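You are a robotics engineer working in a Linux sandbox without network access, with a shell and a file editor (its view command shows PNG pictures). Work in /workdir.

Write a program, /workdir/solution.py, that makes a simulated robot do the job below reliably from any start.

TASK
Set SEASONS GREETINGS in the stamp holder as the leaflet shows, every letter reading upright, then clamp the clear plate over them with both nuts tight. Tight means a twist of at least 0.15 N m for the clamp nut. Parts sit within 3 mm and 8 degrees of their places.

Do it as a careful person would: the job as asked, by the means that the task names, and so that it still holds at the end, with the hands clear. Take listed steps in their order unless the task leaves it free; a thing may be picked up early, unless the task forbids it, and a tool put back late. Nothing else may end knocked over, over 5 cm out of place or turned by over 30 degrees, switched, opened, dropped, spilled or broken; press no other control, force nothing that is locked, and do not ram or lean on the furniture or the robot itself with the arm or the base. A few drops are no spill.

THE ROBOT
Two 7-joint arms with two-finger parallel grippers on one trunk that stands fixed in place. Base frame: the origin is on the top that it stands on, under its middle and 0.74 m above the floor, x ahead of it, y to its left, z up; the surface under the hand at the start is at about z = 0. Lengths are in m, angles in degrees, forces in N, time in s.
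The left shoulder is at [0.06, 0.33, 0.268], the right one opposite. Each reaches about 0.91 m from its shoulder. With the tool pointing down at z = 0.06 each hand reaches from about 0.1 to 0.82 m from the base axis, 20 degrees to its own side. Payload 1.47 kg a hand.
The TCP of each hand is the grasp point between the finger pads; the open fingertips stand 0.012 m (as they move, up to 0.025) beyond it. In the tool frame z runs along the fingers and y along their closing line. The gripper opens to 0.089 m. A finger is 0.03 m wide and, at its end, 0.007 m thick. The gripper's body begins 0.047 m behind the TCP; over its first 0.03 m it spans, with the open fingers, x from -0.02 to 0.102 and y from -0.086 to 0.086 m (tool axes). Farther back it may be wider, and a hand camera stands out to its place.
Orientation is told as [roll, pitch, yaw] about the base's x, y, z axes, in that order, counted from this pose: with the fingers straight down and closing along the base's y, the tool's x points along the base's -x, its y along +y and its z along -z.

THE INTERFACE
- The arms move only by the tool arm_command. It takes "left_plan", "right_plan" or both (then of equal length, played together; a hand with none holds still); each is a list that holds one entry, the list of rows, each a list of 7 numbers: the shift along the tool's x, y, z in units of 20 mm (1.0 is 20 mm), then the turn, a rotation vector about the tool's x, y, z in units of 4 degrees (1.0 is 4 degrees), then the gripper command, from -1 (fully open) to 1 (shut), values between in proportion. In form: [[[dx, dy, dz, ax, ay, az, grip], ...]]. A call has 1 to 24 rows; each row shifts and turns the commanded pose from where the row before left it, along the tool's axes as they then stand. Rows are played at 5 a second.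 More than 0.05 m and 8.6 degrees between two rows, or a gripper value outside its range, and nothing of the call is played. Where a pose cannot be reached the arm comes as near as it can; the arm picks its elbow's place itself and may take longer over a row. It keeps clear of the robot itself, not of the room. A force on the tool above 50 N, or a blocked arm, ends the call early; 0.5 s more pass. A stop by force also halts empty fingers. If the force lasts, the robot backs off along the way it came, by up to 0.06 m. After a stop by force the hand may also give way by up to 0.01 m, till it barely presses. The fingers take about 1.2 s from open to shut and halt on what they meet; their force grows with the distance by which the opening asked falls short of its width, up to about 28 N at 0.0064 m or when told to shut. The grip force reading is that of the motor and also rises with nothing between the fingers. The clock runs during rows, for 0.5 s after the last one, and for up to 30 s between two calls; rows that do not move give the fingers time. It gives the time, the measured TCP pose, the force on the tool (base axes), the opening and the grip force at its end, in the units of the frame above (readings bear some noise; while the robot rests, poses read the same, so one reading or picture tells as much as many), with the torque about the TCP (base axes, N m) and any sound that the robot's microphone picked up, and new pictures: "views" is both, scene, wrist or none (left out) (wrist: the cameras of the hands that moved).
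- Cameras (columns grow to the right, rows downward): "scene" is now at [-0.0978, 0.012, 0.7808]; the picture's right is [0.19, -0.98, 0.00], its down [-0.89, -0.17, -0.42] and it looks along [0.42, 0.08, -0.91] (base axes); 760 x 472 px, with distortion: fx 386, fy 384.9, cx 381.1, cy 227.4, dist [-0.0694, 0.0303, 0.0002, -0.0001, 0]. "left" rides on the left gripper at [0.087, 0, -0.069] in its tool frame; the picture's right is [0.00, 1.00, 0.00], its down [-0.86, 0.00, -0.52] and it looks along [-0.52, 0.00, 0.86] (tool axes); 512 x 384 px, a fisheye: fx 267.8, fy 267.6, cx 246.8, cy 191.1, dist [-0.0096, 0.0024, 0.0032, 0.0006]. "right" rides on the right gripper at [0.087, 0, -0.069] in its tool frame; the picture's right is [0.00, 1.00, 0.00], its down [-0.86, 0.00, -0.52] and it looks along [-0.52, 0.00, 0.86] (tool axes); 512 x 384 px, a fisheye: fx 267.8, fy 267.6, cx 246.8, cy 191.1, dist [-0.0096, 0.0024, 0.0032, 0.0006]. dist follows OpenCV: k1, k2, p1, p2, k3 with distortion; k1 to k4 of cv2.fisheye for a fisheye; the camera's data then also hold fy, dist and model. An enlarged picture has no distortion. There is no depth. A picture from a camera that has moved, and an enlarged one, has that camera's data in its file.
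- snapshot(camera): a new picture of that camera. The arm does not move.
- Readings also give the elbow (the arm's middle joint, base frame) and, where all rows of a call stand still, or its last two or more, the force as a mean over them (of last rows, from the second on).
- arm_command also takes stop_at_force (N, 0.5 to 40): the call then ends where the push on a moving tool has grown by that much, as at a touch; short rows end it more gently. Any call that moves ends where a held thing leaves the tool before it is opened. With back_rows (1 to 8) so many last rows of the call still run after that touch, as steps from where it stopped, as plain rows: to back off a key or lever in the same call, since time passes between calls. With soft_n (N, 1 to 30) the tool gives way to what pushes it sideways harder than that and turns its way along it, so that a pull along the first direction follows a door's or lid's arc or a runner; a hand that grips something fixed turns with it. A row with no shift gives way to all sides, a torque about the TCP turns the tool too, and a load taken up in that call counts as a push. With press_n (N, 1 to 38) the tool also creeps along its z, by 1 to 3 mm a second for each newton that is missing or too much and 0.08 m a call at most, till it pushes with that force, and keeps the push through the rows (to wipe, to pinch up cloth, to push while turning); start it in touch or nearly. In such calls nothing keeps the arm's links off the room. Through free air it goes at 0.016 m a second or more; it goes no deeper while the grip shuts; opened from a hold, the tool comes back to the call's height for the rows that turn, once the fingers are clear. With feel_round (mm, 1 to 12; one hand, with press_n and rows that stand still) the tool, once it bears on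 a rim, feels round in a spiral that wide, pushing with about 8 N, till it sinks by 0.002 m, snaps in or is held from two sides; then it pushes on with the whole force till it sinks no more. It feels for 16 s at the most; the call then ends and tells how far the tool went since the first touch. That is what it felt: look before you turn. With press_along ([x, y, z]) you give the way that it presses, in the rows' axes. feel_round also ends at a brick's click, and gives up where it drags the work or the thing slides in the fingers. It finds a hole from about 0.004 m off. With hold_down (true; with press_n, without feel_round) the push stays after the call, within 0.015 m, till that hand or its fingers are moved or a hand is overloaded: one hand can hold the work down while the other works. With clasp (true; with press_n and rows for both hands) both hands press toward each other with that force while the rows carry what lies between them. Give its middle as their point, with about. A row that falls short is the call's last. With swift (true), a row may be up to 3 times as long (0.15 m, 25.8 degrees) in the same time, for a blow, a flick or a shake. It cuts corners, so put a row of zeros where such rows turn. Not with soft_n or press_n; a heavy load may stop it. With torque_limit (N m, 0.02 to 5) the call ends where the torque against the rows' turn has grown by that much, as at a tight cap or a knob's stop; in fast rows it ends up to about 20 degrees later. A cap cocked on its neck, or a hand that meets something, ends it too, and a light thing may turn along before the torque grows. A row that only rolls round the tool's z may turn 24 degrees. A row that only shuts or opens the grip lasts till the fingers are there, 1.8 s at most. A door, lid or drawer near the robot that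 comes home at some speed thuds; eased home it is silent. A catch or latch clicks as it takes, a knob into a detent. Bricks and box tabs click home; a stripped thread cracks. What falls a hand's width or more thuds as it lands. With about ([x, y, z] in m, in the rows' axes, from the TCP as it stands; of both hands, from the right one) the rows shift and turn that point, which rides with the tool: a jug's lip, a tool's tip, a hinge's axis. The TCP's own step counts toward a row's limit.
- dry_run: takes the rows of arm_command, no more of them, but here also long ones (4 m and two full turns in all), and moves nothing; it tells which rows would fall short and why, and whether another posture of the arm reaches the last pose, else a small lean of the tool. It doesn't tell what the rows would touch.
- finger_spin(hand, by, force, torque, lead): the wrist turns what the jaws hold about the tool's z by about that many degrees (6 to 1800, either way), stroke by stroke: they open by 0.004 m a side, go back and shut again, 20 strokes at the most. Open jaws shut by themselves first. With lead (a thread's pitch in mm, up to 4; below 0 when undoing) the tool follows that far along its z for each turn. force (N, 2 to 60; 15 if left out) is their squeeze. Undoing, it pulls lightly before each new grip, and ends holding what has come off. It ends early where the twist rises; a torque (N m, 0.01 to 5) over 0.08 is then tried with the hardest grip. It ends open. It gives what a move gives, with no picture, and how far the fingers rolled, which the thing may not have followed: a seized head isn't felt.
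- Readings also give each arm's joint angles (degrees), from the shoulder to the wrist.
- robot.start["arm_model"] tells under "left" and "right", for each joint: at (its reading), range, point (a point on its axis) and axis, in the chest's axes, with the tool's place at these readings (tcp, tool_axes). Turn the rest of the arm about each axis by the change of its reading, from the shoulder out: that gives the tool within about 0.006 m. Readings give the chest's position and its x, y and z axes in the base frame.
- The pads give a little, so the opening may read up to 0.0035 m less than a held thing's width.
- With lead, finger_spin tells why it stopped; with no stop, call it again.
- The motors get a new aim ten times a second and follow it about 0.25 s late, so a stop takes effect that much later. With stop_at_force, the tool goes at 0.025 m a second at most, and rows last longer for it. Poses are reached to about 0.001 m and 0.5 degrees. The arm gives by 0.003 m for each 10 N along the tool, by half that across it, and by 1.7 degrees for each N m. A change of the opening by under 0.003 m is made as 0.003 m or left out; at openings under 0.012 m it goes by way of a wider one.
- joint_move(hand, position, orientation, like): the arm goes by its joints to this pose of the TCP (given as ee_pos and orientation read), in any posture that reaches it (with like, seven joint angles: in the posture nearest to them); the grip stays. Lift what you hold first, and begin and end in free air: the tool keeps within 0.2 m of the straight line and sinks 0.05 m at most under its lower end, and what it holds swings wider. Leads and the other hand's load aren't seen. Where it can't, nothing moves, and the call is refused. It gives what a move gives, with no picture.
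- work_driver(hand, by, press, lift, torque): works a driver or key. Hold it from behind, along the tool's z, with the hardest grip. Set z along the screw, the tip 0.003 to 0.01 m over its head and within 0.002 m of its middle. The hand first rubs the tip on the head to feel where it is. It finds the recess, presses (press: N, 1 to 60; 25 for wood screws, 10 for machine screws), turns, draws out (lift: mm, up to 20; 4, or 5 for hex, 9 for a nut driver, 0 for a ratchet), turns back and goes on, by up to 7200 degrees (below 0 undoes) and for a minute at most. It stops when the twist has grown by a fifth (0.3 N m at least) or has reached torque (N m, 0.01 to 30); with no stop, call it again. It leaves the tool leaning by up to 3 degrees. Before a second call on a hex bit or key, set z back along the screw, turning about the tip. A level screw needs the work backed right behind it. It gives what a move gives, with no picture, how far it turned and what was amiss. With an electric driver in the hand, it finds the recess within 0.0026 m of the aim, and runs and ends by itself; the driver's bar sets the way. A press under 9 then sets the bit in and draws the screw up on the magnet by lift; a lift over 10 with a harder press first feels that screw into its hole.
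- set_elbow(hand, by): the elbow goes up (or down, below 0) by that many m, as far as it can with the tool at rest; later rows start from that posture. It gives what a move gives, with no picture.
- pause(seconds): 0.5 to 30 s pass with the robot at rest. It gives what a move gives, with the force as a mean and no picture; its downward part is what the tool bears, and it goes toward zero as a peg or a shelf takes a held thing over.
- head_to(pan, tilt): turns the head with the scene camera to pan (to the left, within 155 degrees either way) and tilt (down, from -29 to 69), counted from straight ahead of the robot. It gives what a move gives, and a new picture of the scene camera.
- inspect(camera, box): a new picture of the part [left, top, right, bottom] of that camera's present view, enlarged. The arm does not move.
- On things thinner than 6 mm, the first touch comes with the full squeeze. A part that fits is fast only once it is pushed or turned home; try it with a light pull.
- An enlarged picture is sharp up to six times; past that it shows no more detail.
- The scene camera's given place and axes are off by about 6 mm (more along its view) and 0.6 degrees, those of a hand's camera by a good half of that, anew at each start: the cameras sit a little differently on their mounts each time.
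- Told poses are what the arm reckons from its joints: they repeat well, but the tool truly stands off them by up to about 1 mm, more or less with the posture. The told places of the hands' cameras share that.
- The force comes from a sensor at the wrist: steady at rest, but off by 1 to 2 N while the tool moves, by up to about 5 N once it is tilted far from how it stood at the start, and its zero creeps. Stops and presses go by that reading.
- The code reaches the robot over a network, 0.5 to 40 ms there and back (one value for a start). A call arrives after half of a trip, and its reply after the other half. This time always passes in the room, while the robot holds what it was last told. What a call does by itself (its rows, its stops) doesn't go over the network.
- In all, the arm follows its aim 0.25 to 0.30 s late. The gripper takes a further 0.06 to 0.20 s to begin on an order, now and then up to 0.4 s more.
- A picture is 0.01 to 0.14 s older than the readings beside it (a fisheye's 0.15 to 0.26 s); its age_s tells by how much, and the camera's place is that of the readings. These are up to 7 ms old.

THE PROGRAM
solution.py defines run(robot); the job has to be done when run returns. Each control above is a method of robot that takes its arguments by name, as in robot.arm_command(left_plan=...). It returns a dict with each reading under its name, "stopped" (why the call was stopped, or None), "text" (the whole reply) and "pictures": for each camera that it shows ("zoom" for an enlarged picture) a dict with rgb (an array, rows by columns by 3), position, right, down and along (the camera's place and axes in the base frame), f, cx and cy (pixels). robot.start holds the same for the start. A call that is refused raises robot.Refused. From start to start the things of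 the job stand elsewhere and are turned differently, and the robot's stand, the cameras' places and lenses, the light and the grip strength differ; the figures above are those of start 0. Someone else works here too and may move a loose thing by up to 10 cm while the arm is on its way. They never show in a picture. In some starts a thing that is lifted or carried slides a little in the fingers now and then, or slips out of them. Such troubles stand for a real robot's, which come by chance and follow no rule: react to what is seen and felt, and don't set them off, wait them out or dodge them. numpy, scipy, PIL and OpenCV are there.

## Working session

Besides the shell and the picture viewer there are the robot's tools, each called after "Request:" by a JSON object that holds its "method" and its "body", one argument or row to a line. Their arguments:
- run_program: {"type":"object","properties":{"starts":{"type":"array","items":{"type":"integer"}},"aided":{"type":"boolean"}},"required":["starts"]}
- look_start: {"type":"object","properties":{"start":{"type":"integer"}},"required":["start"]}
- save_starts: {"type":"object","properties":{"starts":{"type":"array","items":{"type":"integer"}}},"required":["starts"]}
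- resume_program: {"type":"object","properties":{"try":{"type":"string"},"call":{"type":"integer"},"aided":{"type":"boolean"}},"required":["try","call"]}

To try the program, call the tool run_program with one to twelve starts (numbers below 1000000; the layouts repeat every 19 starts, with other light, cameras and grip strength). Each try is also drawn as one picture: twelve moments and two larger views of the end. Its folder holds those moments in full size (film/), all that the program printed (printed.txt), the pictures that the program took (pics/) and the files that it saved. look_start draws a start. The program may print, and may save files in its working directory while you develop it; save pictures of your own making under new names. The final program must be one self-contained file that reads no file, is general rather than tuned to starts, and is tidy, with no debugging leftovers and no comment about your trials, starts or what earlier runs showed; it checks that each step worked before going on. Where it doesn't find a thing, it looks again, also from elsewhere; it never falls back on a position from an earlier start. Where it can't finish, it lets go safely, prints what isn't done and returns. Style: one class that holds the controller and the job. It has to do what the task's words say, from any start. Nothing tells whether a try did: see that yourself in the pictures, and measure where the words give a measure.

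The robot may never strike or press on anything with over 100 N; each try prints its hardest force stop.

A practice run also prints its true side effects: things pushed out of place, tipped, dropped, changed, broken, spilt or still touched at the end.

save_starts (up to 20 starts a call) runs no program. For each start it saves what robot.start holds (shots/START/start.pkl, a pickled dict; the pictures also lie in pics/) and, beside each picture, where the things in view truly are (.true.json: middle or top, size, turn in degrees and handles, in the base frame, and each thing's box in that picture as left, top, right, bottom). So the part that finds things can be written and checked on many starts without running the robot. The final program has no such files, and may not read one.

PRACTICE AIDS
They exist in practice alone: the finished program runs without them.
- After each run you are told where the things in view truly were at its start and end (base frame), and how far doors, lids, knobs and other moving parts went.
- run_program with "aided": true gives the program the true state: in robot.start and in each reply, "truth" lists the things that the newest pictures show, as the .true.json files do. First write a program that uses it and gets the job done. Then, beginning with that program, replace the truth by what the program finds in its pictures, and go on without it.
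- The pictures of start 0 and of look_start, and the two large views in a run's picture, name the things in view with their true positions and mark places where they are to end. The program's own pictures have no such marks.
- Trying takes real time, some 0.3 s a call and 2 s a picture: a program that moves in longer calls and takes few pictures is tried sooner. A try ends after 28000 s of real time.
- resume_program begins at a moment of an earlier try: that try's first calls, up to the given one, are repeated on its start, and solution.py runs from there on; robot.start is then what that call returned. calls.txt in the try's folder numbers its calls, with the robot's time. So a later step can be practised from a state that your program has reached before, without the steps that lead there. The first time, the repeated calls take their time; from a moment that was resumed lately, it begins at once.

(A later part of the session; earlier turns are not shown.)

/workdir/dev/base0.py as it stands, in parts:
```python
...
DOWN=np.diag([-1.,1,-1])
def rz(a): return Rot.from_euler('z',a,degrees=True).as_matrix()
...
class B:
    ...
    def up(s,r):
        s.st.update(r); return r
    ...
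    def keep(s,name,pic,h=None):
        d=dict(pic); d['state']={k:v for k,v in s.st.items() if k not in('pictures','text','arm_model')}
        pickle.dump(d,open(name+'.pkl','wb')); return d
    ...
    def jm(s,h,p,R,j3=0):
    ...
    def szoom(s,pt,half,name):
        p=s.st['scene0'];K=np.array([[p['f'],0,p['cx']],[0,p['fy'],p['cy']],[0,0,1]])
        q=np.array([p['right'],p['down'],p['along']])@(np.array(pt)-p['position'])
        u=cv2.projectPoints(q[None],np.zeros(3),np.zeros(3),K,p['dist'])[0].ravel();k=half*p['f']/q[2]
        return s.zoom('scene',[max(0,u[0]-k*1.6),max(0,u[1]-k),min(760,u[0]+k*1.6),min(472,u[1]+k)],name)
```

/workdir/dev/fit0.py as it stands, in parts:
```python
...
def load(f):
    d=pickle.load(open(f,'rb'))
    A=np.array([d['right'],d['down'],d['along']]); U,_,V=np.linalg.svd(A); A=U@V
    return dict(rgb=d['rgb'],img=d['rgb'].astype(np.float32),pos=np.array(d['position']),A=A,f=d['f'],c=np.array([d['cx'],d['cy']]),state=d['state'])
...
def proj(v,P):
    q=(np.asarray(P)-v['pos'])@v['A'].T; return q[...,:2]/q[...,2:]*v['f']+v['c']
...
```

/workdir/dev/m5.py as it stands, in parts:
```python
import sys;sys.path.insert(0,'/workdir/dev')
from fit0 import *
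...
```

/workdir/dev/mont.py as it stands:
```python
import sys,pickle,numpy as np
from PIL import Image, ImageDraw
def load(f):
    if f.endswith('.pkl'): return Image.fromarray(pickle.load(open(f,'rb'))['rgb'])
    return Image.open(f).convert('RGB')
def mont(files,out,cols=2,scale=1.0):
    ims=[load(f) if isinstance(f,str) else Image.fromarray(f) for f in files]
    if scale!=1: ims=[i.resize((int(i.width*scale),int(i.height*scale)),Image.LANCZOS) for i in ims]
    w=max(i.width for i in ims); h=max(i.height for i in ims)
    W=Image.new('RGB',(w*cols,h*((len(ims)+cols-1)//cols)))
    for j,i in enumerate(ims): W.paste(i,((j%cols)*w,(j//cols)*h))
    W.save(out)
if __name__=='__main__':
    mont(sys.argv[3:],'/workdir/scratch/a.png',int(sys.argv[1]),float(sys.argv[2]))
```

View /workdir/scratch/a.png

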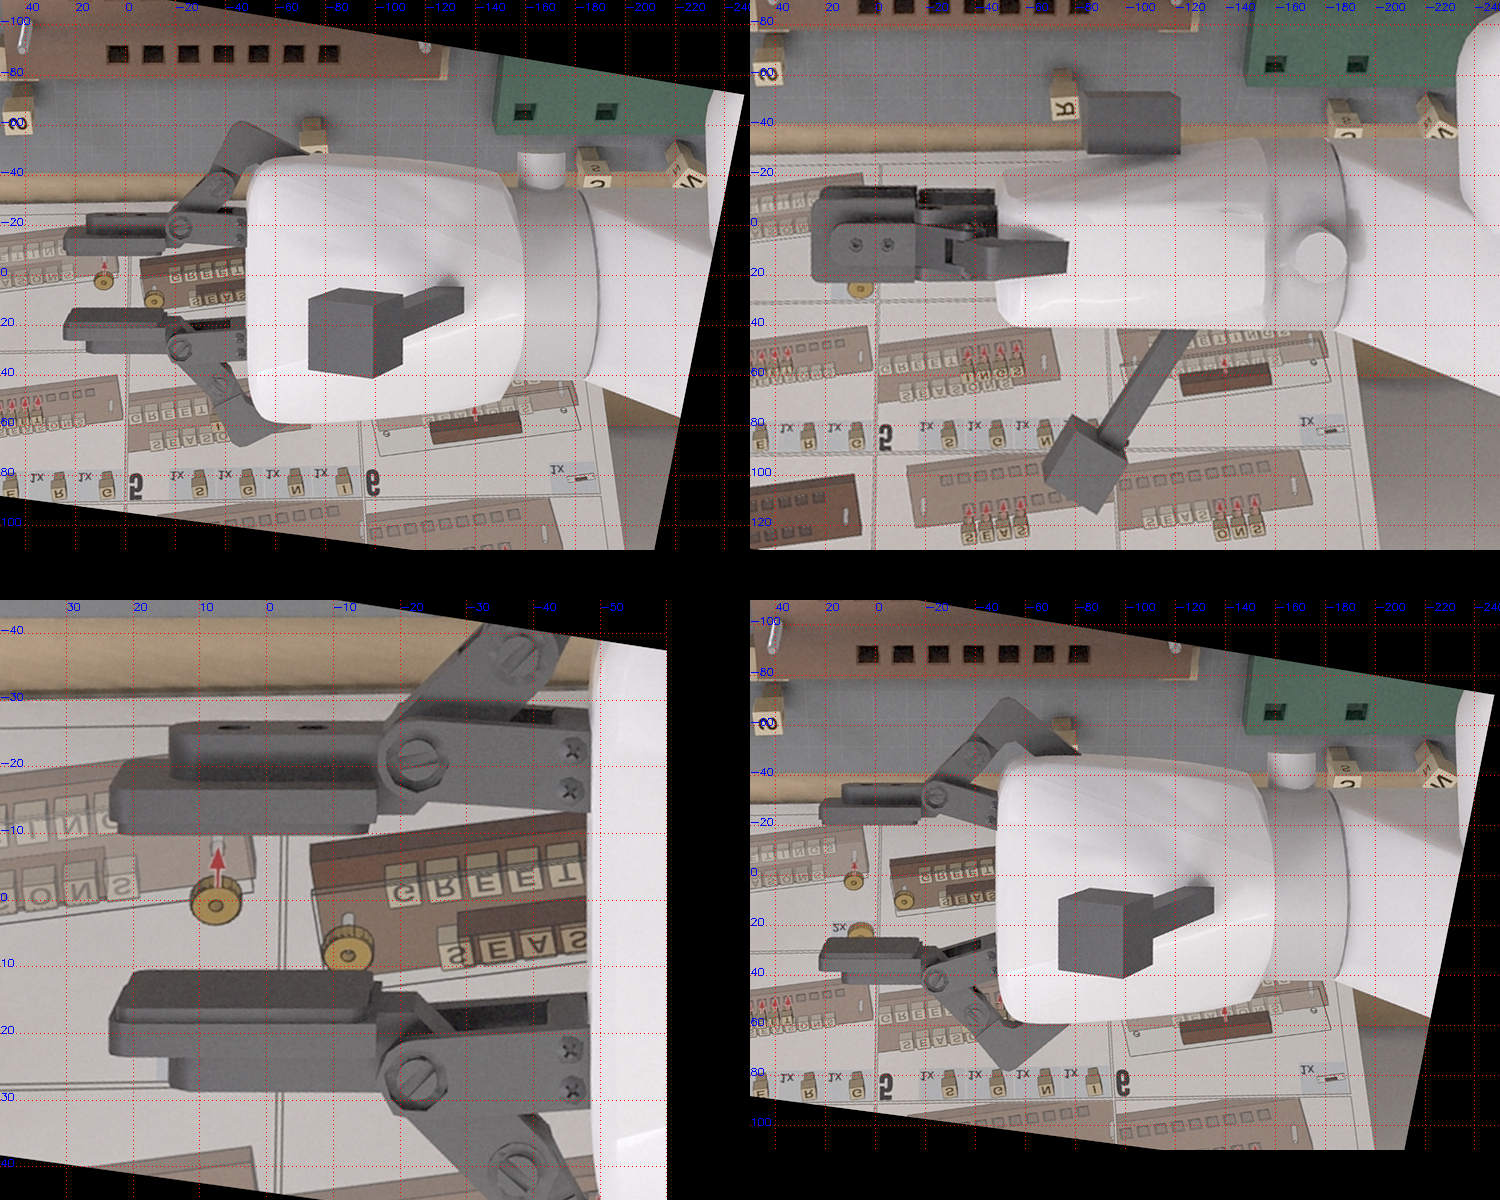

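```bash
cd /workdir
cat dev/base0.py > solution.py; cat >> solution.py <<'E'
def run(robot):
    b=B(robot)
    b.jm('left',[0.33,0.39,0.34],rz(180)@DOWN)
    b.jm('right',[0.33,-0.34,0.34],rz(180)@DOWN)
    r=robot.head_to(pan=0,tilt=62);b.up(r);b.st['scene0']=r['pictures']['scene'];b.keep('sc',r['pictures']['scene'])
    b.szoom([0.36,0.03,0.0],0.27,'wide')
    for i,x in enumerate((0.17,0.34,0.53)):
        for j,y in enumerate((-0.28,0.03,0.34)):
            b.szoom([x,y,0.02],0.113,'t%d%d'%(i,j))
E
```

```text
(no output)
```

Request:
{"method": "run_program", "body": {
  "starts": [1,2,5,7,8,9,14,15,17,18]
}}

```text
start 1: the program ran to its end; ended at 8 s after 13 calls; force stops 0; side effects: none; picture: runs/006_start1/film.png
truly, at the start (base frame, m): peg letter s middle [0.483, 0.151, 0.028], turned 27.0 degrees; peg letter e middle [0.4, 0.285, 0.032], turned 0.0 degrees; peg letter a middle [0.42, -0.24, 0.028], turned 21.0 degrees; peg letter s middle [0.49, 0.27, 0.028], turned 171.0 degrees; peg letter o middle [0.305, -0.161, 0.028], turned -170.0 degrees; peg letter n middle [0.483, -0.205, 0.028], turned 45.0 degrees; peg letter s middle [0.316, -0.116, 0.028], turned 144.0 degrees; peg letter g middle [0.421, 0.363, 0.028], turned -41.0 degrees; peg letter r middle [0.486, -0.014, 0.028], turned 115.0 degrees; peg letter e middle [0.563, -0.183, 0.008], turned -39.0 degrees; peg letter e middle [0.549, 0.364, 0.008], turned -30.0 degrees; peg letter t middle [0.349, 0.357, 0.028], turned -11.0 degrees; peg letter i middle [0.473, 0.033, 0.028], turned 99.0 degrees; peg letter n middle [0.258, 0.371, 0.028], turned 53.0 degrees; peg letter g middle [0.256, -0.252, 0.028], turned -157.0 degrees; peg letter s middle [0.455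, -0.117, 0.032], turned -90.0 degrees
truly, at the end (base frame, m): peg letter s middle [0.483, 0.151, 0.028], turned 27.0 degrees; peg letter e middle [0.4, 0.285, 0.032], turned 0.0 degrees; peg letter a middle [0.42, -0.24, 0.028], turned 21.0 degrees; peg letter s middle [0.49, 0.27, 0.028], turned 171.0 degrees; peg letter o middle [0.305, -0.161, 0.028], turned -170.0 degrees; peg letter n middle [0.483, -0.205, 0.028], turned 45.0 degrees; peg letter s middle [0.316, -0.116, 0.028], turned 144.0 degrees; peg letter g middle [0.421, 0.363, 0.028], turned -41.0 degrees; peg letter r middle [0.486, -0.014, 0.028], turned 115.0 degrees; peg letter e middle [0.563, -0.183, 0.008], turned -39.0 degrees; peg letter e middle [0.549, 0.364, 0.008], turned -30.0 degrees; peg letter t middle [0.349, 0.357, 0.028], turned -11.0 degrees; peg letter i middle [0.473, 0.033, 0.028], turned 99.0 degrees; peg letter n middle [0.258, 0.371, 0.028], turned 53.0 degrees; peg letter g middle [0.256, -0.252, 0.028], turned -157.0 degrees; peg letter s middle [0.455, -0.117, 0.032], turned -90.0 degrees
jm left dt 3.6 real 1.7 err [-0.4  0.  -0.3] [0.  0.  0.1] want [-13. -39.   0. 132.  -0.  87. -13.] got [-12. -40.  -0. 133.  -0.  87. -12.] None
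jm right dt 3.4 real 1.7 err [ 0.4 -0.1 -0.1] [ 0.3 -0.1  0.1] want [ -2. -41.   0. 133.  -0.  88.  -2.] got [ -2. -41.  -0. 133.  -0.  87.  -2.] None
zoom real 1.0 1.98 times; it has an f, cx and cy of its own
zoom real 0.6 4.16 times; it has an f, cx and cy of its own
zoom real 0.6 4.20 times; it has an f, cx and cy of its own
zoom real 0.7 4.10 times; it has an f, cx and cy of its own
zoom real 0.6 4.58 times; it has an f, cx and cy of its own
zoom real 0.6 4.64 times; it has an f, cx and cy of its own
zoom real 0.7 4.56 times; it has an f, cx and cy of its own
zoom real 0.6 5.04 times; it has an f, cx and cy of its own
zoom real 0.6 5.05 times; it has an f, cx and cy of its own
zoom real 0.7 4.97 times; it has an f, cx and cy of its own

start 2: the program ran to its end; ended at 9 s after 13 calls; force stops 0; side effects: none; picture: runs/006_start2/film.png
truly, at the start (base frame, m): peg letter s middle [0.453, 0.094, 0.028], turned -58.0 degrees; peg letter e middle [0.264, 0.252, 0.028], turned 59.0 degrees; peg letter a middle [0.302, -0.32, 0.028], turned 105.0 degrees; peg letter s middle [0.523, 0.088, 0.008], turned -67.0 degrees; peg letter o middle [0.258, -0.341, 0.028], turned -153.0 degrees; peg letter n middle [0.425, -0.348, 0.028], turned 89.0 degrees; peg letter s middle [0.5, -0.216, 0.028], turned -68.0 degrees; peg letter g middle [0.463, 0.265, 0.018], turned 107.0 degrees; peg letter r middle [0.483, 0.03, 0.028], turned -120.0 degrees; peg letter e middle [0.385, -0.359, 0.028], turned -18.0 degrees; peg letter e middle [0.376, 0.266, 0.028], turned 52.0 degrees; peg letter t middle [0.307, 0.207, 0.028], turned 77.0 degrees; peg letter i middle [0.474, -0.034, 0.028], turned -125.0 degrees; peg letter n middle [0.508, 0.21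, 0.028], turned 45.0 degrees; peg letter g middle [0.348, -0.354, 0.028], turned 140.0 degrees; peg letter s middle [0.465, -0.18, 0.028], turned 51.0 degrees
truly, at the end (base frame, m): peg letter s middle [0.453, 0.094, 0.028], turned -58.0 degrees; peg letter e middle [0.264, 0.252, 0.028], turned 59.0 degrees; peg letter a middle [0.302, -0.32, 0.028], turned 105.0 degrees; peg letter s middle [0.523, 0.088, 0.008], turned -67.0 degrees; peg letter o middle [0.258, -0.341, 0.028], turned -153.0 degrees; peg letter n middle [0.425, -0.348, 0.028], turned 89.0 degrees; peg letter s middle [0.5, -0.216, 0.028], turned -68.0 degrees; peg letter g middle [0.463, 0.265, 0.018], turned 107.0 degrees; peg letter r middle [0.483, 0.03, 0.028], turned -120.0 degrees; peg letter e middle [0.385, -0.359, 0.028], turned -18.0 degrees; peg letter e middle [0.376, 0.266, 0.028], turned 52.0 degrees; peg letter t middle [0.307, 0.207, 0.028], turned 77.0 degrees; peg letter i middle [0.474, -0.034, 0.028], turned -125.0 degrees; peg letter n middle [0.508, 0.21, 0.028], turned 45.0 degrees; peg letter g middle [0.348, -0.354, 0.028], turned 140.0 degrees; peg letter s middle [0.465, -0.18, 0.028], turned 51.0 degrees
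jm left dt 3.6 real 1.6 err [ 0.1  0.  -0.5] [-0.2  0.1 -0.1] want [-13. -39.   0. 132.  -0.  87. -13.] got [-13. -39.   0. 132.   0.  87. -13.] None
jm right dt 3.4 real 1.5 err [0.3 0.4 0.1] [ 0.   0.1 -0.1] want [ -2. -41.   0. 133.  -0.  88.  -2.] got [ -2. -41.  -0. 133.  -0.  88.  -2.] None
zoom real 0.9 2.04 times; it has an f, cx and cy of its own
zoom real 0.7 4.31 times; it has an f, cx and cy of its own
zoom real 0.7 4.36 times; it has an f, cx and cy of its own
zoom real 0.8 4.27 times; it has an f, cx and cy of its own
zoom real 0.7 4.77 times; it has an f, cx and cy of its own
zoom real 0.8 4.83 times; it has an f, cx and cy of its own
zoom real 0.8 4.75 times; it has an f, cx and cy of its own
zoom real 0.8 5.21 times; it has an f, cx and cy of its own
zoom real 0.7 5.28 times; it has an f, cx and cy of its own
zoom real 0.7 5.19 times; it has an f, cx and cy of its own

start 5: the program ran to its end; ended at 8 s after 13 calls; force stops 0; side effects: none; picture: runs/006_start5/film.png
truly, at the start (base frame, m): peg letter s middle [0.444, 0.179, 0.028], turned 127.0 degrees; peg letter e middle [0.251, 0.155, 0.028], turned -63.0 degrees; peg letter a middle [0.503, -0.243, 0.018], turned -144.0 degrees; peg letter s middle [0.4, 0.143, 0.028], turned -3.0 degrees; peg letter o middle [0.265, -0.256, 0.028], turned 122.0 degrees; peg letter n middle [0.354, -0.242, 0.028], turned 128.0 degrees; peg letter s middle [0.42, 0.019, 0.028], turned 93.0 degrees; peg letter g middle [0.323, 0.37, 0.028], turned 50.0 degrees; peg letter r middle [0.458, 0.276, 0.028], turned -105.0 degrees; peg letter e middle [0.253, 0.051, 0.028], turned -25.0 degrees; peg letter e middle [0.244, 0.359, 0.028], turned -107.0 degrees; peg letter t middle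 [0.458, 0.374, 0.028], turned 40.0 degrees; peg letter i middle [0.295, -0.117, 0.032], turned -90.0 degrees; peg letter n middle [0.414, 0.358, 0.028], turned -19.0 degrees; peg letter g middle [0.199, -0.248, 0.028], turned 94.0 degrees; peg letter s middle [0.451, -0.008, 0.028], turned 72.0 degrees
truly, at the end (base frame, m): peg letter s middle [0.444, 0.179, 0.028], turned 127.0 degrees; peg letter e middle [0.251, 0.155, 0.028], turned -63.0 degrees; peg letter a middle [0.503, -0.243, 0.018], turned -144.0 degrees; peg letter s middle [0.4, 0.143, 0.028], turned -3.0 degrees; peg letter o middle [0.265, -0.256, 0.028], turned 122.0 degrees; peg letter n middle [0.354, -0.242, 0.028], turned 128.0 degrees; peg letter s middle [0.42, 0.019, 0.028], turned 93.0 degrees; peg letter g middle [0.323, 0.37, 0.028], turned 50.0 degrees; peg letter r middle [0.458, 0.276, 0.028], turned -105.0 degrees; peg letter e middle [0.253, 0.051, 0.028], turned -25.0 degrees; peg letter e middle [0.244, 0.359, 0.028], turned -107.0 degrees; peg letter t middle [0.458, 0.374, 0.028], turned 40.0 degrees; peg letter i middle [0.295, -0.117, 0.032], turned -90.0 degrees; peg letter n middle [0.414, 0.358, 0.028], turned -19.0 degrees; peg letter g middle [0.199, -0.248, 0.028], turned 94.0 degrees; peg letter s middle [0.451, -0.008, 0.028], turned 72.0 degrees
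jm left dt 3.6 real 1.8 err [-0.1  0.3  0.2] [0.2 0.  0.2] want [-13. -39.   0. 132.  -0.  87. -13.] got [-13. -40.   0. 132.   0.  87. -12.] None
jm right dt 3.5 real 1.8 err [-0.5  0.  -0.1] [0.1 0.  0.1] want [ -2. -41.   0. 133.  -0.  88.  -2.] got [ -2. -41.  -0. 133.  -0.  88.  -2.] None
zoom real 0.8 2.12 times; it has an f, cx and cy of its own
zoom real 0.7 4.46 times; it has an f, cx and cy of its own
zoom real 0.6 4.53 times; it has an f, cx and cy of its own
zoom real 0.6 4.40 times; it has an f, cx and cy of its own
zoom real 0.6 4.92 times; it has an f, cx and cy of its own
zoom real 0.6 4.99 times; it has an f, cx and cy of its own
zoom real 0.6 4.91 times; it has an f, cx and cy of its own
zoom real 0.6 5.40 times; it has an f, cx and cy of its own
zoom real 0.6 5.48 times; it has an f, cx and cy of its own
zoom real 0.6 5.37 times; it has an f, cx and cy of its own

start 7: the program ran to its end; ended at 8 s after 13 calls; force stops 0; side effects: none; picture: runs/006_start7/film.png
truly, at the start (base frame, m): peg letter s middle [0.401, 0.129, 0.028], turned -106.0 degrees; peg letter e middle [0.41, 0.306, 0.028], turned -81.0 degrees; peg letter a middle [0.252, -0.256, 0.028], turned -147.0 degrees; peg letter s middle [0.455, 0.221, 0.028], turned -92.0 degrees; peg letter o middle [0.438, -0.291, 0.028], turned 31.0 degrees; peg letter n middle [0.428, -0.223, 0.028], turned 100.0 degrees; peg letter s middle [0.441, 0.013, 0.028], turned 136.0 degrees; peg letter g middle [0.458, 0.309, 0.028], turned -153.0 degrees; peg letter r middle [0.35, 0.187, 0.032], turned -90.0 degrees; peg letter e middle [0.392, -0.294, 0.028], turned 132.0 degrees; peg letter e middle [0.252, 0.23, 0.028], turned 100.0 degrees; peg letter t middle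 [0.405, 0.235, 0.032], turned -180.0 degrees; peg letter i middle [0.257, -0.194, 0.028], turned 34.0 degrees; peg letter n middle [0.279, 0.329, 0.028], turned -119.0 degrees; peg letter g middle [0.223, -0.303, 0.028], turned -18.0 degrees; peg letter s middle [0.475, -0.022, 0.019], turned 90.0 degrees
truly, at the end (base frame, m): peg letter s middle [0.401, 0.129, 0.028], turned -106.0 degrees; peg letter e middle [0.41, 0.306, 0.028], turned -81.0 degrees; peg letter a middle [0.252, -0.256, 0.028], turned -147.0 degrees; peg letter s middle [0.455, 0.221, 0.028], turned -92.0 degrees; peg letter o middle [0.438, -0.291, 0.028], turned 31.0 degrees; peg letter n middle [0.428, -0.223, 0.028], turned 100.0 degrees; peg letter s middle [0.441, 0.013, 0.028], turned 136.0 degrees; peg letter g middle [0.458, 0.309, 0.028], turned -153.0 degrees; peg letter r middle [0.35, 0.187, 0.032], turned -90.0 degrees; peg letter e middle [0.392, -0.294, 0.028], turned 132.0 degrees; peg letter e middle [0.252, 0.23, 0.028], turned 100.0 degrees; peg letter t middle [0.405, 0.235, 0.032], turned -180.0 degrees; peg letter i middle [0.257, -0.194, 0.028], turned 34.0 degrees; peg letter n middle [0.279, 0.329, 0.028], turned -119.0 degrees; peg letter g middle [0.223, -0.303, 0.028], turned -18.0 degrees; peg letter s middle [0.475, -0.022, 0.019], turned 90.0 degrees
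jm left dt 3.5 real 1.7 err [-0.1 -0.4 -0.2] [-0.1  0.   0. ] want [-13. -39.   0. 132.  -0.  87. -13.] got [-12. -39.  -0. 132.  -0.  87. -12.] None
jm right dt 3.5 real 1.6 err [-0.3 -0.5  0. ] [-0.2 -0.1 -0. ] want [ -2. -41.   0. 133.  -0.  88.  -2.] got [ -2. -41.   0. 133.  -0.  87.  -2.] None
zoom real 0.9 2.47 times; it has an f, cx and cy of its own
zoom real 0.7 5.16 times; it has an f, cx and cy of its own
zoom real 0.7 5.24 times; it has an f, cx and cy of its own
zoom real 0.7 5.18 times; it has an f, cx and cy of its own
zoom real 0.9 5.75 times; it has an f, cx and cy of its own
zoom real 0.7 5.86 times; it has an f, cx and cy of its own
zoom real 0.9 5.75 times; it has an f, cx and cy of its own
zoom real 0.7 6.29 times; it has an f, cx and cy of its own
zoom real 0.6 6.37 times; it has an f, cx and cy of its own
zoom real 0.8 6.26 times; it has an f, cx and cy of its own

start 8: the program ran to its end; ended at 8 s after 13 calls; force stops 0; side effects: none; picture: runs/006_start8/film.png
truly, at the start (base frame, m): peg letter s middle [0.499, 0.086, 0.028], turned -31.0 degrees; peg letter e middle [0.233, 0.345, 0.028], turned -88.0 degrees; peg letter a middle [0.402, -0.251, 0.028], turned -77.0 degrees; peg letter s middle [0.494, 0.174, 0.028], turned -115.0 degrees; peg letter o middle [0.264, -0.232, 0.028], turned -165.0 degrees; peg letter n middle [0.471, -0.25, 0.028], turned 44.0 degrees; peg letter s middle [0.318, 0.136, 0.028], turned -158.0 degrees; peg letter g middle [0.506, 0.298, 0.028], turned -127.0 degrees; peg letter r middle [0.32, 0.198, 0.028], turned 82.0 degrees; peg letter e middle [0.361, -0.244, 0.028], turned -36.0 degrees; peg letter e middle [0.352, 0.356, 0.028], turned 71.0 degrees; peg letter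 t middle [0.492, 0.367, 0.028], turned 176.0 degrees; peg letter i middle [0.527, 0.136, 0.016], turned 4.0 degrees; peg letter n middle [0.377, 0.433, 0.008], turned -159.0 degrees; peg letter g middle [0.502, -0.161, 0.028], turned -20.0 degrees; peg letter s middle [0.307, -0.125, 0.028], turned 157.0 degrees
truly, at the end (base frame, m): peg letter s middle [0.499, 0.086, 0.028], turned -31.0 degrees; peg letter e middle [0.233, 0.345, 0.028], turned -88.0 degrees; peg letter a middle [0.402, -0.251, 0.028], turned -77.0 degrees; peg letter s middle [0.494, 0.174, 0.028], turned -115.0 degrees; peg letter o middle [0.264, -0.232, 0.028], turned -165.0 degrees; peg letter n middle [0.471, -0.25, 0.028], turned 44.0 degrees; peg letter s middle [0.318, 0.136, 0.028], turned -158.0 degrees; peg letter g middle [0.506, 0.298, 0.028], turned -127.0 degrees; peg letter r middle [0.32, 0.198, 0.028], turned 82.0 degrees; peg letter e middle [0.361, -0.244, 0.028], turned -36.0 degrees; peg letter e middle [0.352, 0.356, 0.028], turned 71.0 degrees; peg letter t middle [0.492, 0.367, 0.028], turned 176.0 degrees; peg letter i middle [0.527, 0.136, 0.016], turned 4.0 degrees; peg letter n middle [0.377, 0.433, 0.008], turned -159.0 degrees; peg letter g middle [0.502, -0.161, 0.028], turned -20.0 degrees; peg letter s middle [0.307, -0.125, 0.028], turned 157.0 degrees
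jm left dt 3.3 real 1.6 err [ 0.1 -0.1  0. ] [0.  0.  0.2] want [-13. -39.   0. 132.  -0.  87. -13.] got [-12. -39.  -0. 132.  -0.  87. -12.] None
jm right dt 3.6 real 1.6 err [-0.2 -0.2 -0.2] [0.  0.  0.1] want [ -2. -41.   0. 133.  -0.  88.  -2.] got [ -2. -41.  -0. 133.  -0.  87.  -2.] None
zoom real 0.9 1.96 times; it has an f, cx and cy of its own
zoom real 0.6 4.10 times; it has an f, cx and cy of its own
zoom real 0.7 4.16 times; it has an f, cx and cy of its own
zoom real 0.7 4.08 times; it has an f, cx and cy of its own
zoom real 0.8 4.53 times; it has an f, cx and cy of its own
zoom real 0.8 4.59 times; it has an f, cx and cy of its own
zoom real 0.7 4.51 times; it has an f, cx and cy of its own
zoom real 0.8 4.98 times; it has an f, cx and cy of its own
zoom real 0.8 5.05 times; it has an f, cx and cy of its own
zoom real 0.8 4.91 times; it has an f, cx and cy of its own

start 9: the program ran to its end; ended at 8 s after 13 calls; force stops 0; side effects: none; picture: runs/006_start9/film.png
truly, at the start (base frame, m): peg letter s middle [0.308, 0.24, 0.028], turned -168.0 degrees; peg letter e middle [0.446, 0.357, 0.028], turned -69.0 degrees; peg letter a middle [0.473, -0.295, 0.008], turned -100.0 degrees; peg letter s middle [0.503, 0.193, 0.028], turned -113.0 degrees; peg letter o middle [0.547, -0.206, 0.008], turned -136.0 degrees; peg letter n middle [0.303, -0.147, 0.028], turned -174.0 degrees; peg letter s middle [0.509, -0.071, 0.028], turned 48.0 degrees; peg letter g middle [0.312, 0.355, 0.028], turned 153.0 degrees; peg letter r middle [0.454, 0.144, 0.028], turned -104.0 degrees; peg letter e middle [0.362, -0.258, 0.028], turned 78.0 degrees; peg letter e middle [0.352, 0.379, 0.028], turned 149.0 degrees; peg letter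 t middle [0.502, 0.369, 0.028], turned 6.0 degrees; peg letter i middle [0.501, -0.141, 0.028], turned 67.0 degrees; peg letter n middle [0.506, 0.286, 0.028], turned 119.0 degrees; peg letter g middle [0.304, -0.312, 0.008], turned 53.0 degrees; peg letter s middle [0.311, -0.116, 0.028], turned 88.0 degrees
truly, at the end (base frame, m): peg letter s middle [0.308, 0.24, 0.028], turned -168.0 degrees; peg letter e middle [0.446, 0.357, 0.028], turned -69.0 degrees; peg letter a middle [0.473, -0.295, 0.008], turned -100.0 degrees; peg letter s middle [0.503, 0.193, 0.028], turned -113.0 degrees; peg letter o middle [0.547, -0.206, 0.008], turned -136.0 degrees; peg letter n middle [0.303, -0.147, 0.028], turned -174.0 degrees; peg letter s middle [0.509, -0.071, 0.028], turned 48.0 degrees; peg letter g middle [0.312, 0.355, 0.028], turned 153.0 degrees; peg letter r middle [0.454, 0.144, 0.028], turned -104.0 degrees; peg letter e middle [0.362, -0.258, 0.028], turned 78.0 degrees; peg letter e middle [0.352, 0.379, 0.028], turned 149.0 degrees; peg letter t middle [0.502, 0.369, 0.028], turned 6.0 degrees; peg letter i middle [0.501, -0.141, 0.028], turned 67.0 degrees; peg letter n middle [0.506, 0.286, 0.028], turned 119.0 degrees; peg letter g middle [0.304, -0.312, 0.008], turned 53.0 degrees; peg letter s middle [0.311, -0.116, 0.028], turned 88.0 degrees
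jm left dt 3.5 real 1.7 err [-0.1 -0.2 -0.3] [-0.   0.1  0.1] want [-13. -39.   0. 132.  -0.  87. -13.] got [-11. -39.  -1. 132.  -0.  87. -12.] None
jm right dt 3.5 real 1.6 err [-0.2  0.1  0.1] [ 0.  -0.2  0.1] want [ -2. -41.   0. 133.  -0.  88.  -2.] got [ -2. -41.  -0. 133.  -0.  87.  -2.] None
zoom real 0.8 2.08 times; it has an f, cx and cy of its own
zoom real 0.6 4.37 times; it has an f, cx and cy of its own
zoom real 0.6 4.40 times; it has an f, cx and cy of its own
zoom real 0.7 4.32 times; it has an f, cx and cy of its own
zoom real 0.6 4.85 times; it has an f, cx and cy of its own
zoom real 0.6 4.88 times; it has an f, cx and cy of its own
zoom real 0.6 4.78 times; it has an f, cx and cy of its own
zoom real 0.7 5.27 times; it has an f, cx and cy of its own
zoom real 0.6 5.35 times; it has an f, cx and cy of its own
zoom real 0.7 5.25 times; it has an f, cx and cy of its own

start 14: the program ran to its end; ended at 8 s after 13 calls; force stops 0; side effects: none; picture: runs/006_start14/film.png
truly, at the start (base frame, m): peg letter s middle [0.376, 0.067, 0.028], turned 6.0 degrees; peg letter e middle [0.151, 0.25, 0.028], turned 27.0 degrees; peg letter a middle [0.2, -0.27, 0.028], turned -67.0 degrees; peg letter s middle [0.219, 0.116, 0.028], turned 71.0 degrees; peg letter o middle [0.371, -0.342, 0.028], turned -98.0 degrees; peg letter n middle [0.355, -0.265, 0.032], turned -90.0 degrees; peg letter s middle [0.366, -0.112, 0.028], turned 91.0 degrees; peg letter g middle [0.463, 0.271, 0.008], turned -78.0 degrees; peg letter r middle [0.388, -0.037, 0.028], turned -24.0 degrees; peg letter e middle [0.329, -0.339, 0.028], turned -92.0 degrees; peg letter e middle [0.448, 0.204, 0.008], turned -71.0 degrees; peg letter t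 middle [0.304, 0.274, 0.028], turned -161.0 degrees; peg letter i middle [0.245, -0.217, 0.032], turned -90.0 degrees; peg letter n middle [0.187, 0.274, 0.028], turned 155.0 degrees; peg letter g middle [0.254, -0.341, 0.028], turned 42.0 degrees; peg letter s middle [0.379, -0.165, 0.028], turned 39.0 degrees
truly, at the end (base frame, m): peg letter s middle [0.376, 0.067, 0.028], turned 6.0 degrees; peg letter e middle [0.151, 0.25, 0.028], turned 27.0 degrees; peg letter a middle [0.2, -0.27, 0.028], turned -67.0 degrees; peg letter s middle [0.219, 0.116, 0.028], turned 71.0 degrees; peg letter o middle [0.371, -0.342, 0.028], turned -98.0 degrees; peg letter n middle [0.355, -0.265, 0.032], turned -90.0 degrees; peg letter s middle [0.366, -0.112, 0.028], turned 91.0 degrees; peg letter g middle [0.463, 0.271, 0.008], turned -78.0 degrees; peg letter r middle [0.388, -0.037, 0.028], turned -24.0 degrees; peg letter e middle [0.329, -0.339, 0.028], turned -92.0 degrees; peg letter e middle [0.448, 0.204, 0.008], turned -71.0 degrees; peg letter t middle [0.304, 0.274, 0.028], turned -161.0 degrees; peg letter i middle [0.245, -0.217, 0.032], turned -90.0 degrees; peg letter n middle [0.187, 0.274, 0.028], turned 155.0 degrees; peg letter g middle [0.254, -0.341, 0.028], turned 42.0 degrees; peg letter s middle [0.379, -0.165, 0.028], turned 39.0 degrees
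jm left dt 3.3 real 1.6 err [-0.5  0.4 -0.3] [-0.3 -0.2  0.1] want [-13. -39.   0. 132.  -0.  87. -13.] got [-13. -40.   0. 133.   0.  87. -13.] None
jm right dt 3.3 real 1.5 err [-0.4  0.  -0.4] [-0.1 -0.2 -0. ] want [ -2. -41.   0. 133.  -0.  88.  -2.] got [ -2. -41.   0. 134.   0.  87.  -2.] None
zoom real 1.0 2.34 times; it has an f, cx and cy of its own
zoom real 0.8 4.88 times; it has an f, cx and cy of its own
zoom real 0.7 4.96 times; it has an f, cx and cy of its own
zoom real 0.8 4.87 times; it has an f, cx and cy of its own
zoom real 0.8 5.44 times; it has an f, cx and cy of its own
zoom real 0.7 5.45 times; it has an f, cx and cy of its own
zoom real 0.7 5.41 times; it has an f, cx and cy of its own
zoom real 0.7 5.95 times; it has an f, cx and cy of its own
zoom real 0.9 6.04 times; it has an f, cx and cy of its own
zoom real 1.0 5.93 times; it has an f, cx and cy of its own

start 15: the program ran to its end; ended at 9 s after 13 calls; force stops 0; side effects: none; picture: runs/006_start15/film.png
truly, at the start (base frame, m): peg letter s middle [0.482, -0.081, 0.028], turned 5.0 degrees; peg letter e middle [0.315, 0.287, 0.028], turned -24.0 degrees; peg letter a middle [0.492, -0.163, 0.028], turned 80.0 degrees; peg letter s middle [0.486, 0.272, 0.028], turned 134.0 degrees; peg letter o middle [0.323, -0.223, 0.028], turned 176.0 degrees; peg letter n middle [0.401, -0.247, 0.028], turned -54.0 degrees; peg letter s middle [0.485, 0.059, 0.028], turned -40.0 degrees; peg letter g middle [0.271, 0.437, 0.018], turned -93.0 degrees; peg letter r middle [0.482, 0.119, 0.028], turned -34.0 degrees; peg letter e middle [0.276, -0.228, 0.028], turned -97.0 degrees; peg letter e middle [0.506, 0.307, 0.028], turned -19.0 degrees; peg letter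 t middle [0.483, 0.352, 0.028], turned 117.0 degrees; peg letter i middle [0.318, -0.061, 0.028], turned -44.0 degrees; peg letter n middle [0.354, 0.358, 0.028], turned 5.0 degrees; peg letter g middle [0.455, -0.248, 0.028], turned -28.0 degrees; peg letter s middle [0.525, 0.004, 0.02], turned -46.0 degrees
truly, at the end (base frame, m): peg letter s middle [0.482, -0.081, 0.028], turned 5.0 degrees; peg letter e middle [0.315, 0.287, 0.028], turned -24.0 degrees; peg letter a middle [0.492, -0.163, 0.028], turned 80.0 degrees; peg letter s middle [0.486, 0.272, 0.028], turned 134.0 degrees; peg letter o middle [0.323, -0.223, 0.028], turned 176.0 degrees; peg letter n middle [0.401, -0.247, 0.028], turned -54.0 degrees; peg letter s middle [0.485, 0.059, 0.028], turned -40.0 degrees; peg letter g middle [0.271, 0.437, 0.018], turned -93.0 degrees; peg letter r middle [0.482, 0.119, 0.028], turned -34.0 degrees; peg letter e middle [0.276, -0.228, 0.028], turned -97.0 degrees; peg letter e middle [0.506, 0.307, 0.028], turned -19.0 degrees; peg letter t middle [0.483, 0.352, 0.028], turned 117.0 degrees; peg letter i middle [0.318, -0.061, 0.028], turned -44.0 degrees; peg letter n middle [0.354, 0.358, 0.028], turned 5.0 degrees; peg letter g middle [0.455, -0.248, 0.028], turned -28.0 degrees; peg letter s middle [0.525, 0.004, 0.02], turned -46.0 degrees
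jm left dt 3.5 real 1.8 err [ 0.   0.4 -0.3] [ 0.1 -0.2  0.1] want [-13. -39.   0. 132.  -0.  87. -13.] got [-12. -40.  -0. 133.  -0.  87. -12.] None
jm right dt 3.6 real 1.6 err [-0.2 -0.3 -0.3] [-0.2 -0.   0.1] want [ -2. -41.   0. 133.  -0.  88.  -2.] got [ -2. -41.  -0. 133.  -0.  88.  -2.] None
zoom real 0.8 2.09 times; it has an f, cx and cy of its own
zoom real 0.6 4.36 times; it has an f, cx and cy of its own
zoom real 0.6 4.44 times; it has an f, cx and cy of its own
zoom real 0.7 4.35 times; it has an f, cx and cy of its own
zoom real 0.6 4.85 times; it has an f, cx and cy of its own
zoom real 0.7 4.94 times; it has an f, cx and cy of its own
zoom real 0.7 4.80 times; it has an f, cx and cy of its own
zoom real 0.7 5.27 times; it has an f, cx and cy of its own
zoom real 0.7 5.34 times; it has an f, cx and cy of its own
zoom real 0.7 5.25 times; it has an f, cx and cy of its own

start 17: the program ran to its end; ended at 8 s after 13 calls; force stops 0; side effects: none; picture: runs/006_start17/film.png
truly, at the start (base frame, m): peg letter s middle [0.602, 0.241, 0.008], turned -170.0 degrees; peg letter e middle [0.281, 0.355, 0.028], turned 120.0 degrees; peg letter a middle [0.266, -0.235, 0.028], turned 20.0 degrees; peg letter s middle [0.497, 0.086, 0.028], turned 65.0 degrees; peg letter o middle [0.315, -0.252, 0.028], turned -109.0 degrees; peg letter n middle [0.495, -0.187, 0.028], turned 51.0 degrees; peg letter s middle [0.474, 0.154, 0.028], turned -51.0 degrees; peg letter g middle [0.414, 0.374, 0.028], turned -68.0 degrees; peg letter r middle [0.472, 0.208, 0.028], turned -127.0 degrees; peg letter e middle [0.414, -0.245, 0.028], turned 53.0 degrees; peg letter e middle [0.244, 0.358, 0.028], turned -35.0 degrees; peg letter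 t middle [0.344, 0.363, 0.028], turned -158.0 degrees; peg letter i middle [0.329, -0.071, 0.028], turned 17.0 degrees; peg letter n middle [0.301, 0.304, 0.028], turned -131.0 degrees; peg letter g middle [0.499, -0.237, 0.028], turned 145.0 degrees; peg letter s middle [0.459, 0.01, 0.028], turned -105.0 degrees
truly, at the end (base frame, m): peg letter s middle [0.602, 0.241, 0.008], turned -170.0 degrees; peg letter e middle [0.281, 0.355, 0.028], turned 120.0 degrees; peg letter a middle [0.266, -0.235, 0.028], turned 20.0 degrees; peg letter s middle [0.497, 0.086, 0.028], turned 65.0 degrees; peg letter o middle [0.315, -0.252, 0.028], turned -109.0 degrees; peg letter n middle [0.495, -0.187, 0.028], turned 51.0 degrees; peg letter s middle [0.474, 0.154, 0.028], turned -51.0 degrees; peg letter g middle [0.414, 0.374, 0.028], turned -68.0 degrees; peg letter r middle [0.472, 0.208, 0.028], turned -127.0 degrees; peg letter e middle [0.414, -0.245, 0.028], turned 53.0 degrees; peg letter e middle [0.244, 0.358, 0.028], turned -35.0 degrees; peg letter t middle [0.344, 0.363, 0.028], turned -158.0 degrees; peg letter i middle [0.329, -0.071, 0.028], turned 17.0 degrees; peg letter n middle [0.301, 0.304, 0.028], turned -131.0 degrees; peg letter g middle [0.499, -0.237, 0.028], turned 145.0 degrees; peg letter s middle [0.459, 0.01, 0.028], turned -105.0 degrees
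jm left dt 3.2 real 1.6 err [0.2 0.3 0.2] [ 0.1 -0.2  0.2] want [-13. -39.   0. 132.  -0.  87. -13.] got [-12. -40.  -0. 133.  -0.  87. -12.] None
jm right dt 3.5 real 1.7 err [ 0.3 -0.1 -0.1] [ 0.1 -0.  -0.1] want [ -2. -41.   0. 133.  -0.  88.  -2.] got [ -2. -41.   0. 133.   0.  87.  -2.] None
zoom real 1.0 2.11 times; it has an f, cx and cy of its own
zoom real 0.6 4.42 times; it has an f, cx and cy of its own
zoom real 0.6 4.53 times; it has an f, cx and cy of its own
zoom real 0.7 4.43 times; it has an f, cx and cy of its own
zoom real 0.6 4.91 times; it has an f, cx and cy of its own
zoom real 0.7 4.98 times; it has an f, cx and cy of its own
zoom real 0.6 4.90 times; it has an f, cx and cy of its own
zoom real 0.6 5.39 times; it has an f, cx and cy of its own
zoom real 0.6 5.41 times; it has an f, cx and cy of its own
zoom real 0.6 5.37 times; it has an f, cx and cy of its own

start 18: the program ran to its end; ended at 9 s after 13 calls; force stops 0; side effects: none; picture: runs/006_start18/film.png
truly, at the start (base frame, m): peg letter s middle [0.451, 0.157, 0.028], turned -82.0 degrees; peg letter e middle [0.239, 0.351, 0.028], turned -152.0 degrees; peg letter a middle [0.4, -0.165, 0.032], turned -90.0 degrees; peg letter s middle [0.498, 0.235, 0.028], turned 145.0 degrees; peg letter o middle [0.345, -0.213, 0.032], turned -90.0 degrees; peg letter n middle [0.493, -0.246, 0.028], turned 116.0 degrees; peg letter s middle [0.486, 0.011, 0.028], turned 150.0 degrees; peg letter g middle [0.343, 0.378, 0.028], turned -161.0 degrees; peg letter r middle [0.499, 0.06, 0.028], turned -72.0 degrees; peg letter e middle [0.264, -0.254, 0.028], turned -93.0 degrees; peg letter e middle [0.458, 0.364, 0.028], turned -168.0 degrees; peg letter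 t middle [0.303, 0.347, 0.028], turned 120.0 degrees; peg letter i middle [0.526, -0.136, 0.016], turned 89.0 degrees; peg letter n middle [0.345, 0.333, 0.032], turned -90.0 degrees; peg letter g middle [0.528, -0.167, 0.008], turned -52.0 degrees; peg letter s middle [0.455, -0.037, 0.028], turned 6.0 degrees
truly, at the end (base frame, m): peg letter s middle [0.451, 0.157, 0.028], turned -82.0 degrees; peg letter e middle [0.239, 0.351, 0.028], turned -152.0 degrees; peg letter a middle [0.4, -0.165, 0.032], turned -90.0 degrees; peg letter s middle [0.498, 0.235, 0.028], turned 145.0 degrees; peg letter o middle [0.345, -0.213, 0.032], turned -90.0 degrees; peg letter n middle [0.493, -0.246, 0.028], turned 116.0 degrees; peg letter s middle [0.486, 0.011, 0.028], turned 150.0 degrees; peg letter g middle [0.343, 0.378, 0.028], turned -161.0 degrees; peg letter r middle [0.499, 0.06, 0.028], turned -72.0 degrees; peg letter e middle [0.264, -0.254, 0.028], turned -93.0 degrees; peg letter e middle [0.458, 0.364, 0.028], turned -168.0 degrees; peg letter t middle [0.303, 0.347, 0.028], turned 120.0 degrees; peg letter i middle [0.526, -0.136, 0.016], turned 89.0 degrees; peg letter n middle [0.345, 0.333, 0.032], turned -90.0 degrees; peg letter g middle [0.528, -0.167, 0.008], turned -52.0 degrees; peg letter s middle [0.455, -0.037, 0.028], turned 6.0 degrees
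jm left dt 3.5 real 1.9 err [-0.1 -0.3  0.1] [-0.1  0.2  0.2] want [-13. -39.   0. 132.  -0.  87. -13.] got [-12. -39.  -0. 132.  -0.  87. -12.] None
jm right dt 3.5 real 1.7 err [ 0.4  0.3 -0.1] [-0.2  0.  -0.1] want [ -2. -41.   0. 133.  -0.  88.  -2.] got [ -2. -41.  -0. 133.  -0.  87.  -2.] None
zoom real 0.8 2.18 times; it has an f, cx and cy of its own
zoom real 0.6 4.59 times; it has an f, cx and cy of its own
zoom real 0.6 4.61 times; it has an f, cx and cy of its own
zoom real 0.7 4.54 times; it has an f, cx and cy of its own
zoom real 0.6 5.03 times; it has an f, cx and cy of its own
zoom real 0.6 5.10 times; it has an f, cx and cy of its own
zoom real 0.7 5.01 times; it has an f, cx and cy of its own
zoom real 0.6 5.53 times; it has an f, cx and cy of its own
zoom real 0.7 5.60 times; it has an f, cx and cy of its own
zoom real 0.7 5.51 times; it has an f, cx and cy of its own
```

```bash
cd /workdir; cat > dev/truth.py <<'E'
import json
def truth(s):
    seen={}
    for c in ('scene','left','right'):
        for t in json.load(open(f'/workdir/shots/{s%19}/pics/000_{c}.true.json'))['things']:
            seen[(t['name'],tuple(t['centre']))]=t
    return list(seen.values())
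E
cat > dev/m6.py <<'E'
import sys;sys.path.insert(0,'/workdir/dev')
from fit0 import *
from mont import mont
from truth import truth
ims=[]
for s in (1,2,5,7,8,9,14,15,17,18):
    vs=[load(f'/workdir/runs/006_start{s}/t{i}{j}.pkl') for i in range(3) for j in range(3)]
    for t in truth(s):
        if t['tilt']:
            us=[proj(v,t['centre']) for v in vs];k=np.argmax([min(u[0],760-u[0],u[1],473-u[1]) for u in us])
            im=cv2.getRectSubPix(vs[k]['rgb'],(150,150),tuple(map(float,us[k])));im=cv2.resize(im,None,fx=2,fy=2,interpolation=cv2.INTER_CUBIC)
            cv2.putText(im,'%d %s t%d'%(s,t['name'][-1],t['tilt']),(3,15),0,.55,(0,0,255),2);ims.append(im)
mont(ims,'/workdir/scratch/a.png',5)
E
python3 dev/m6.py
```

```text
(no output)
```

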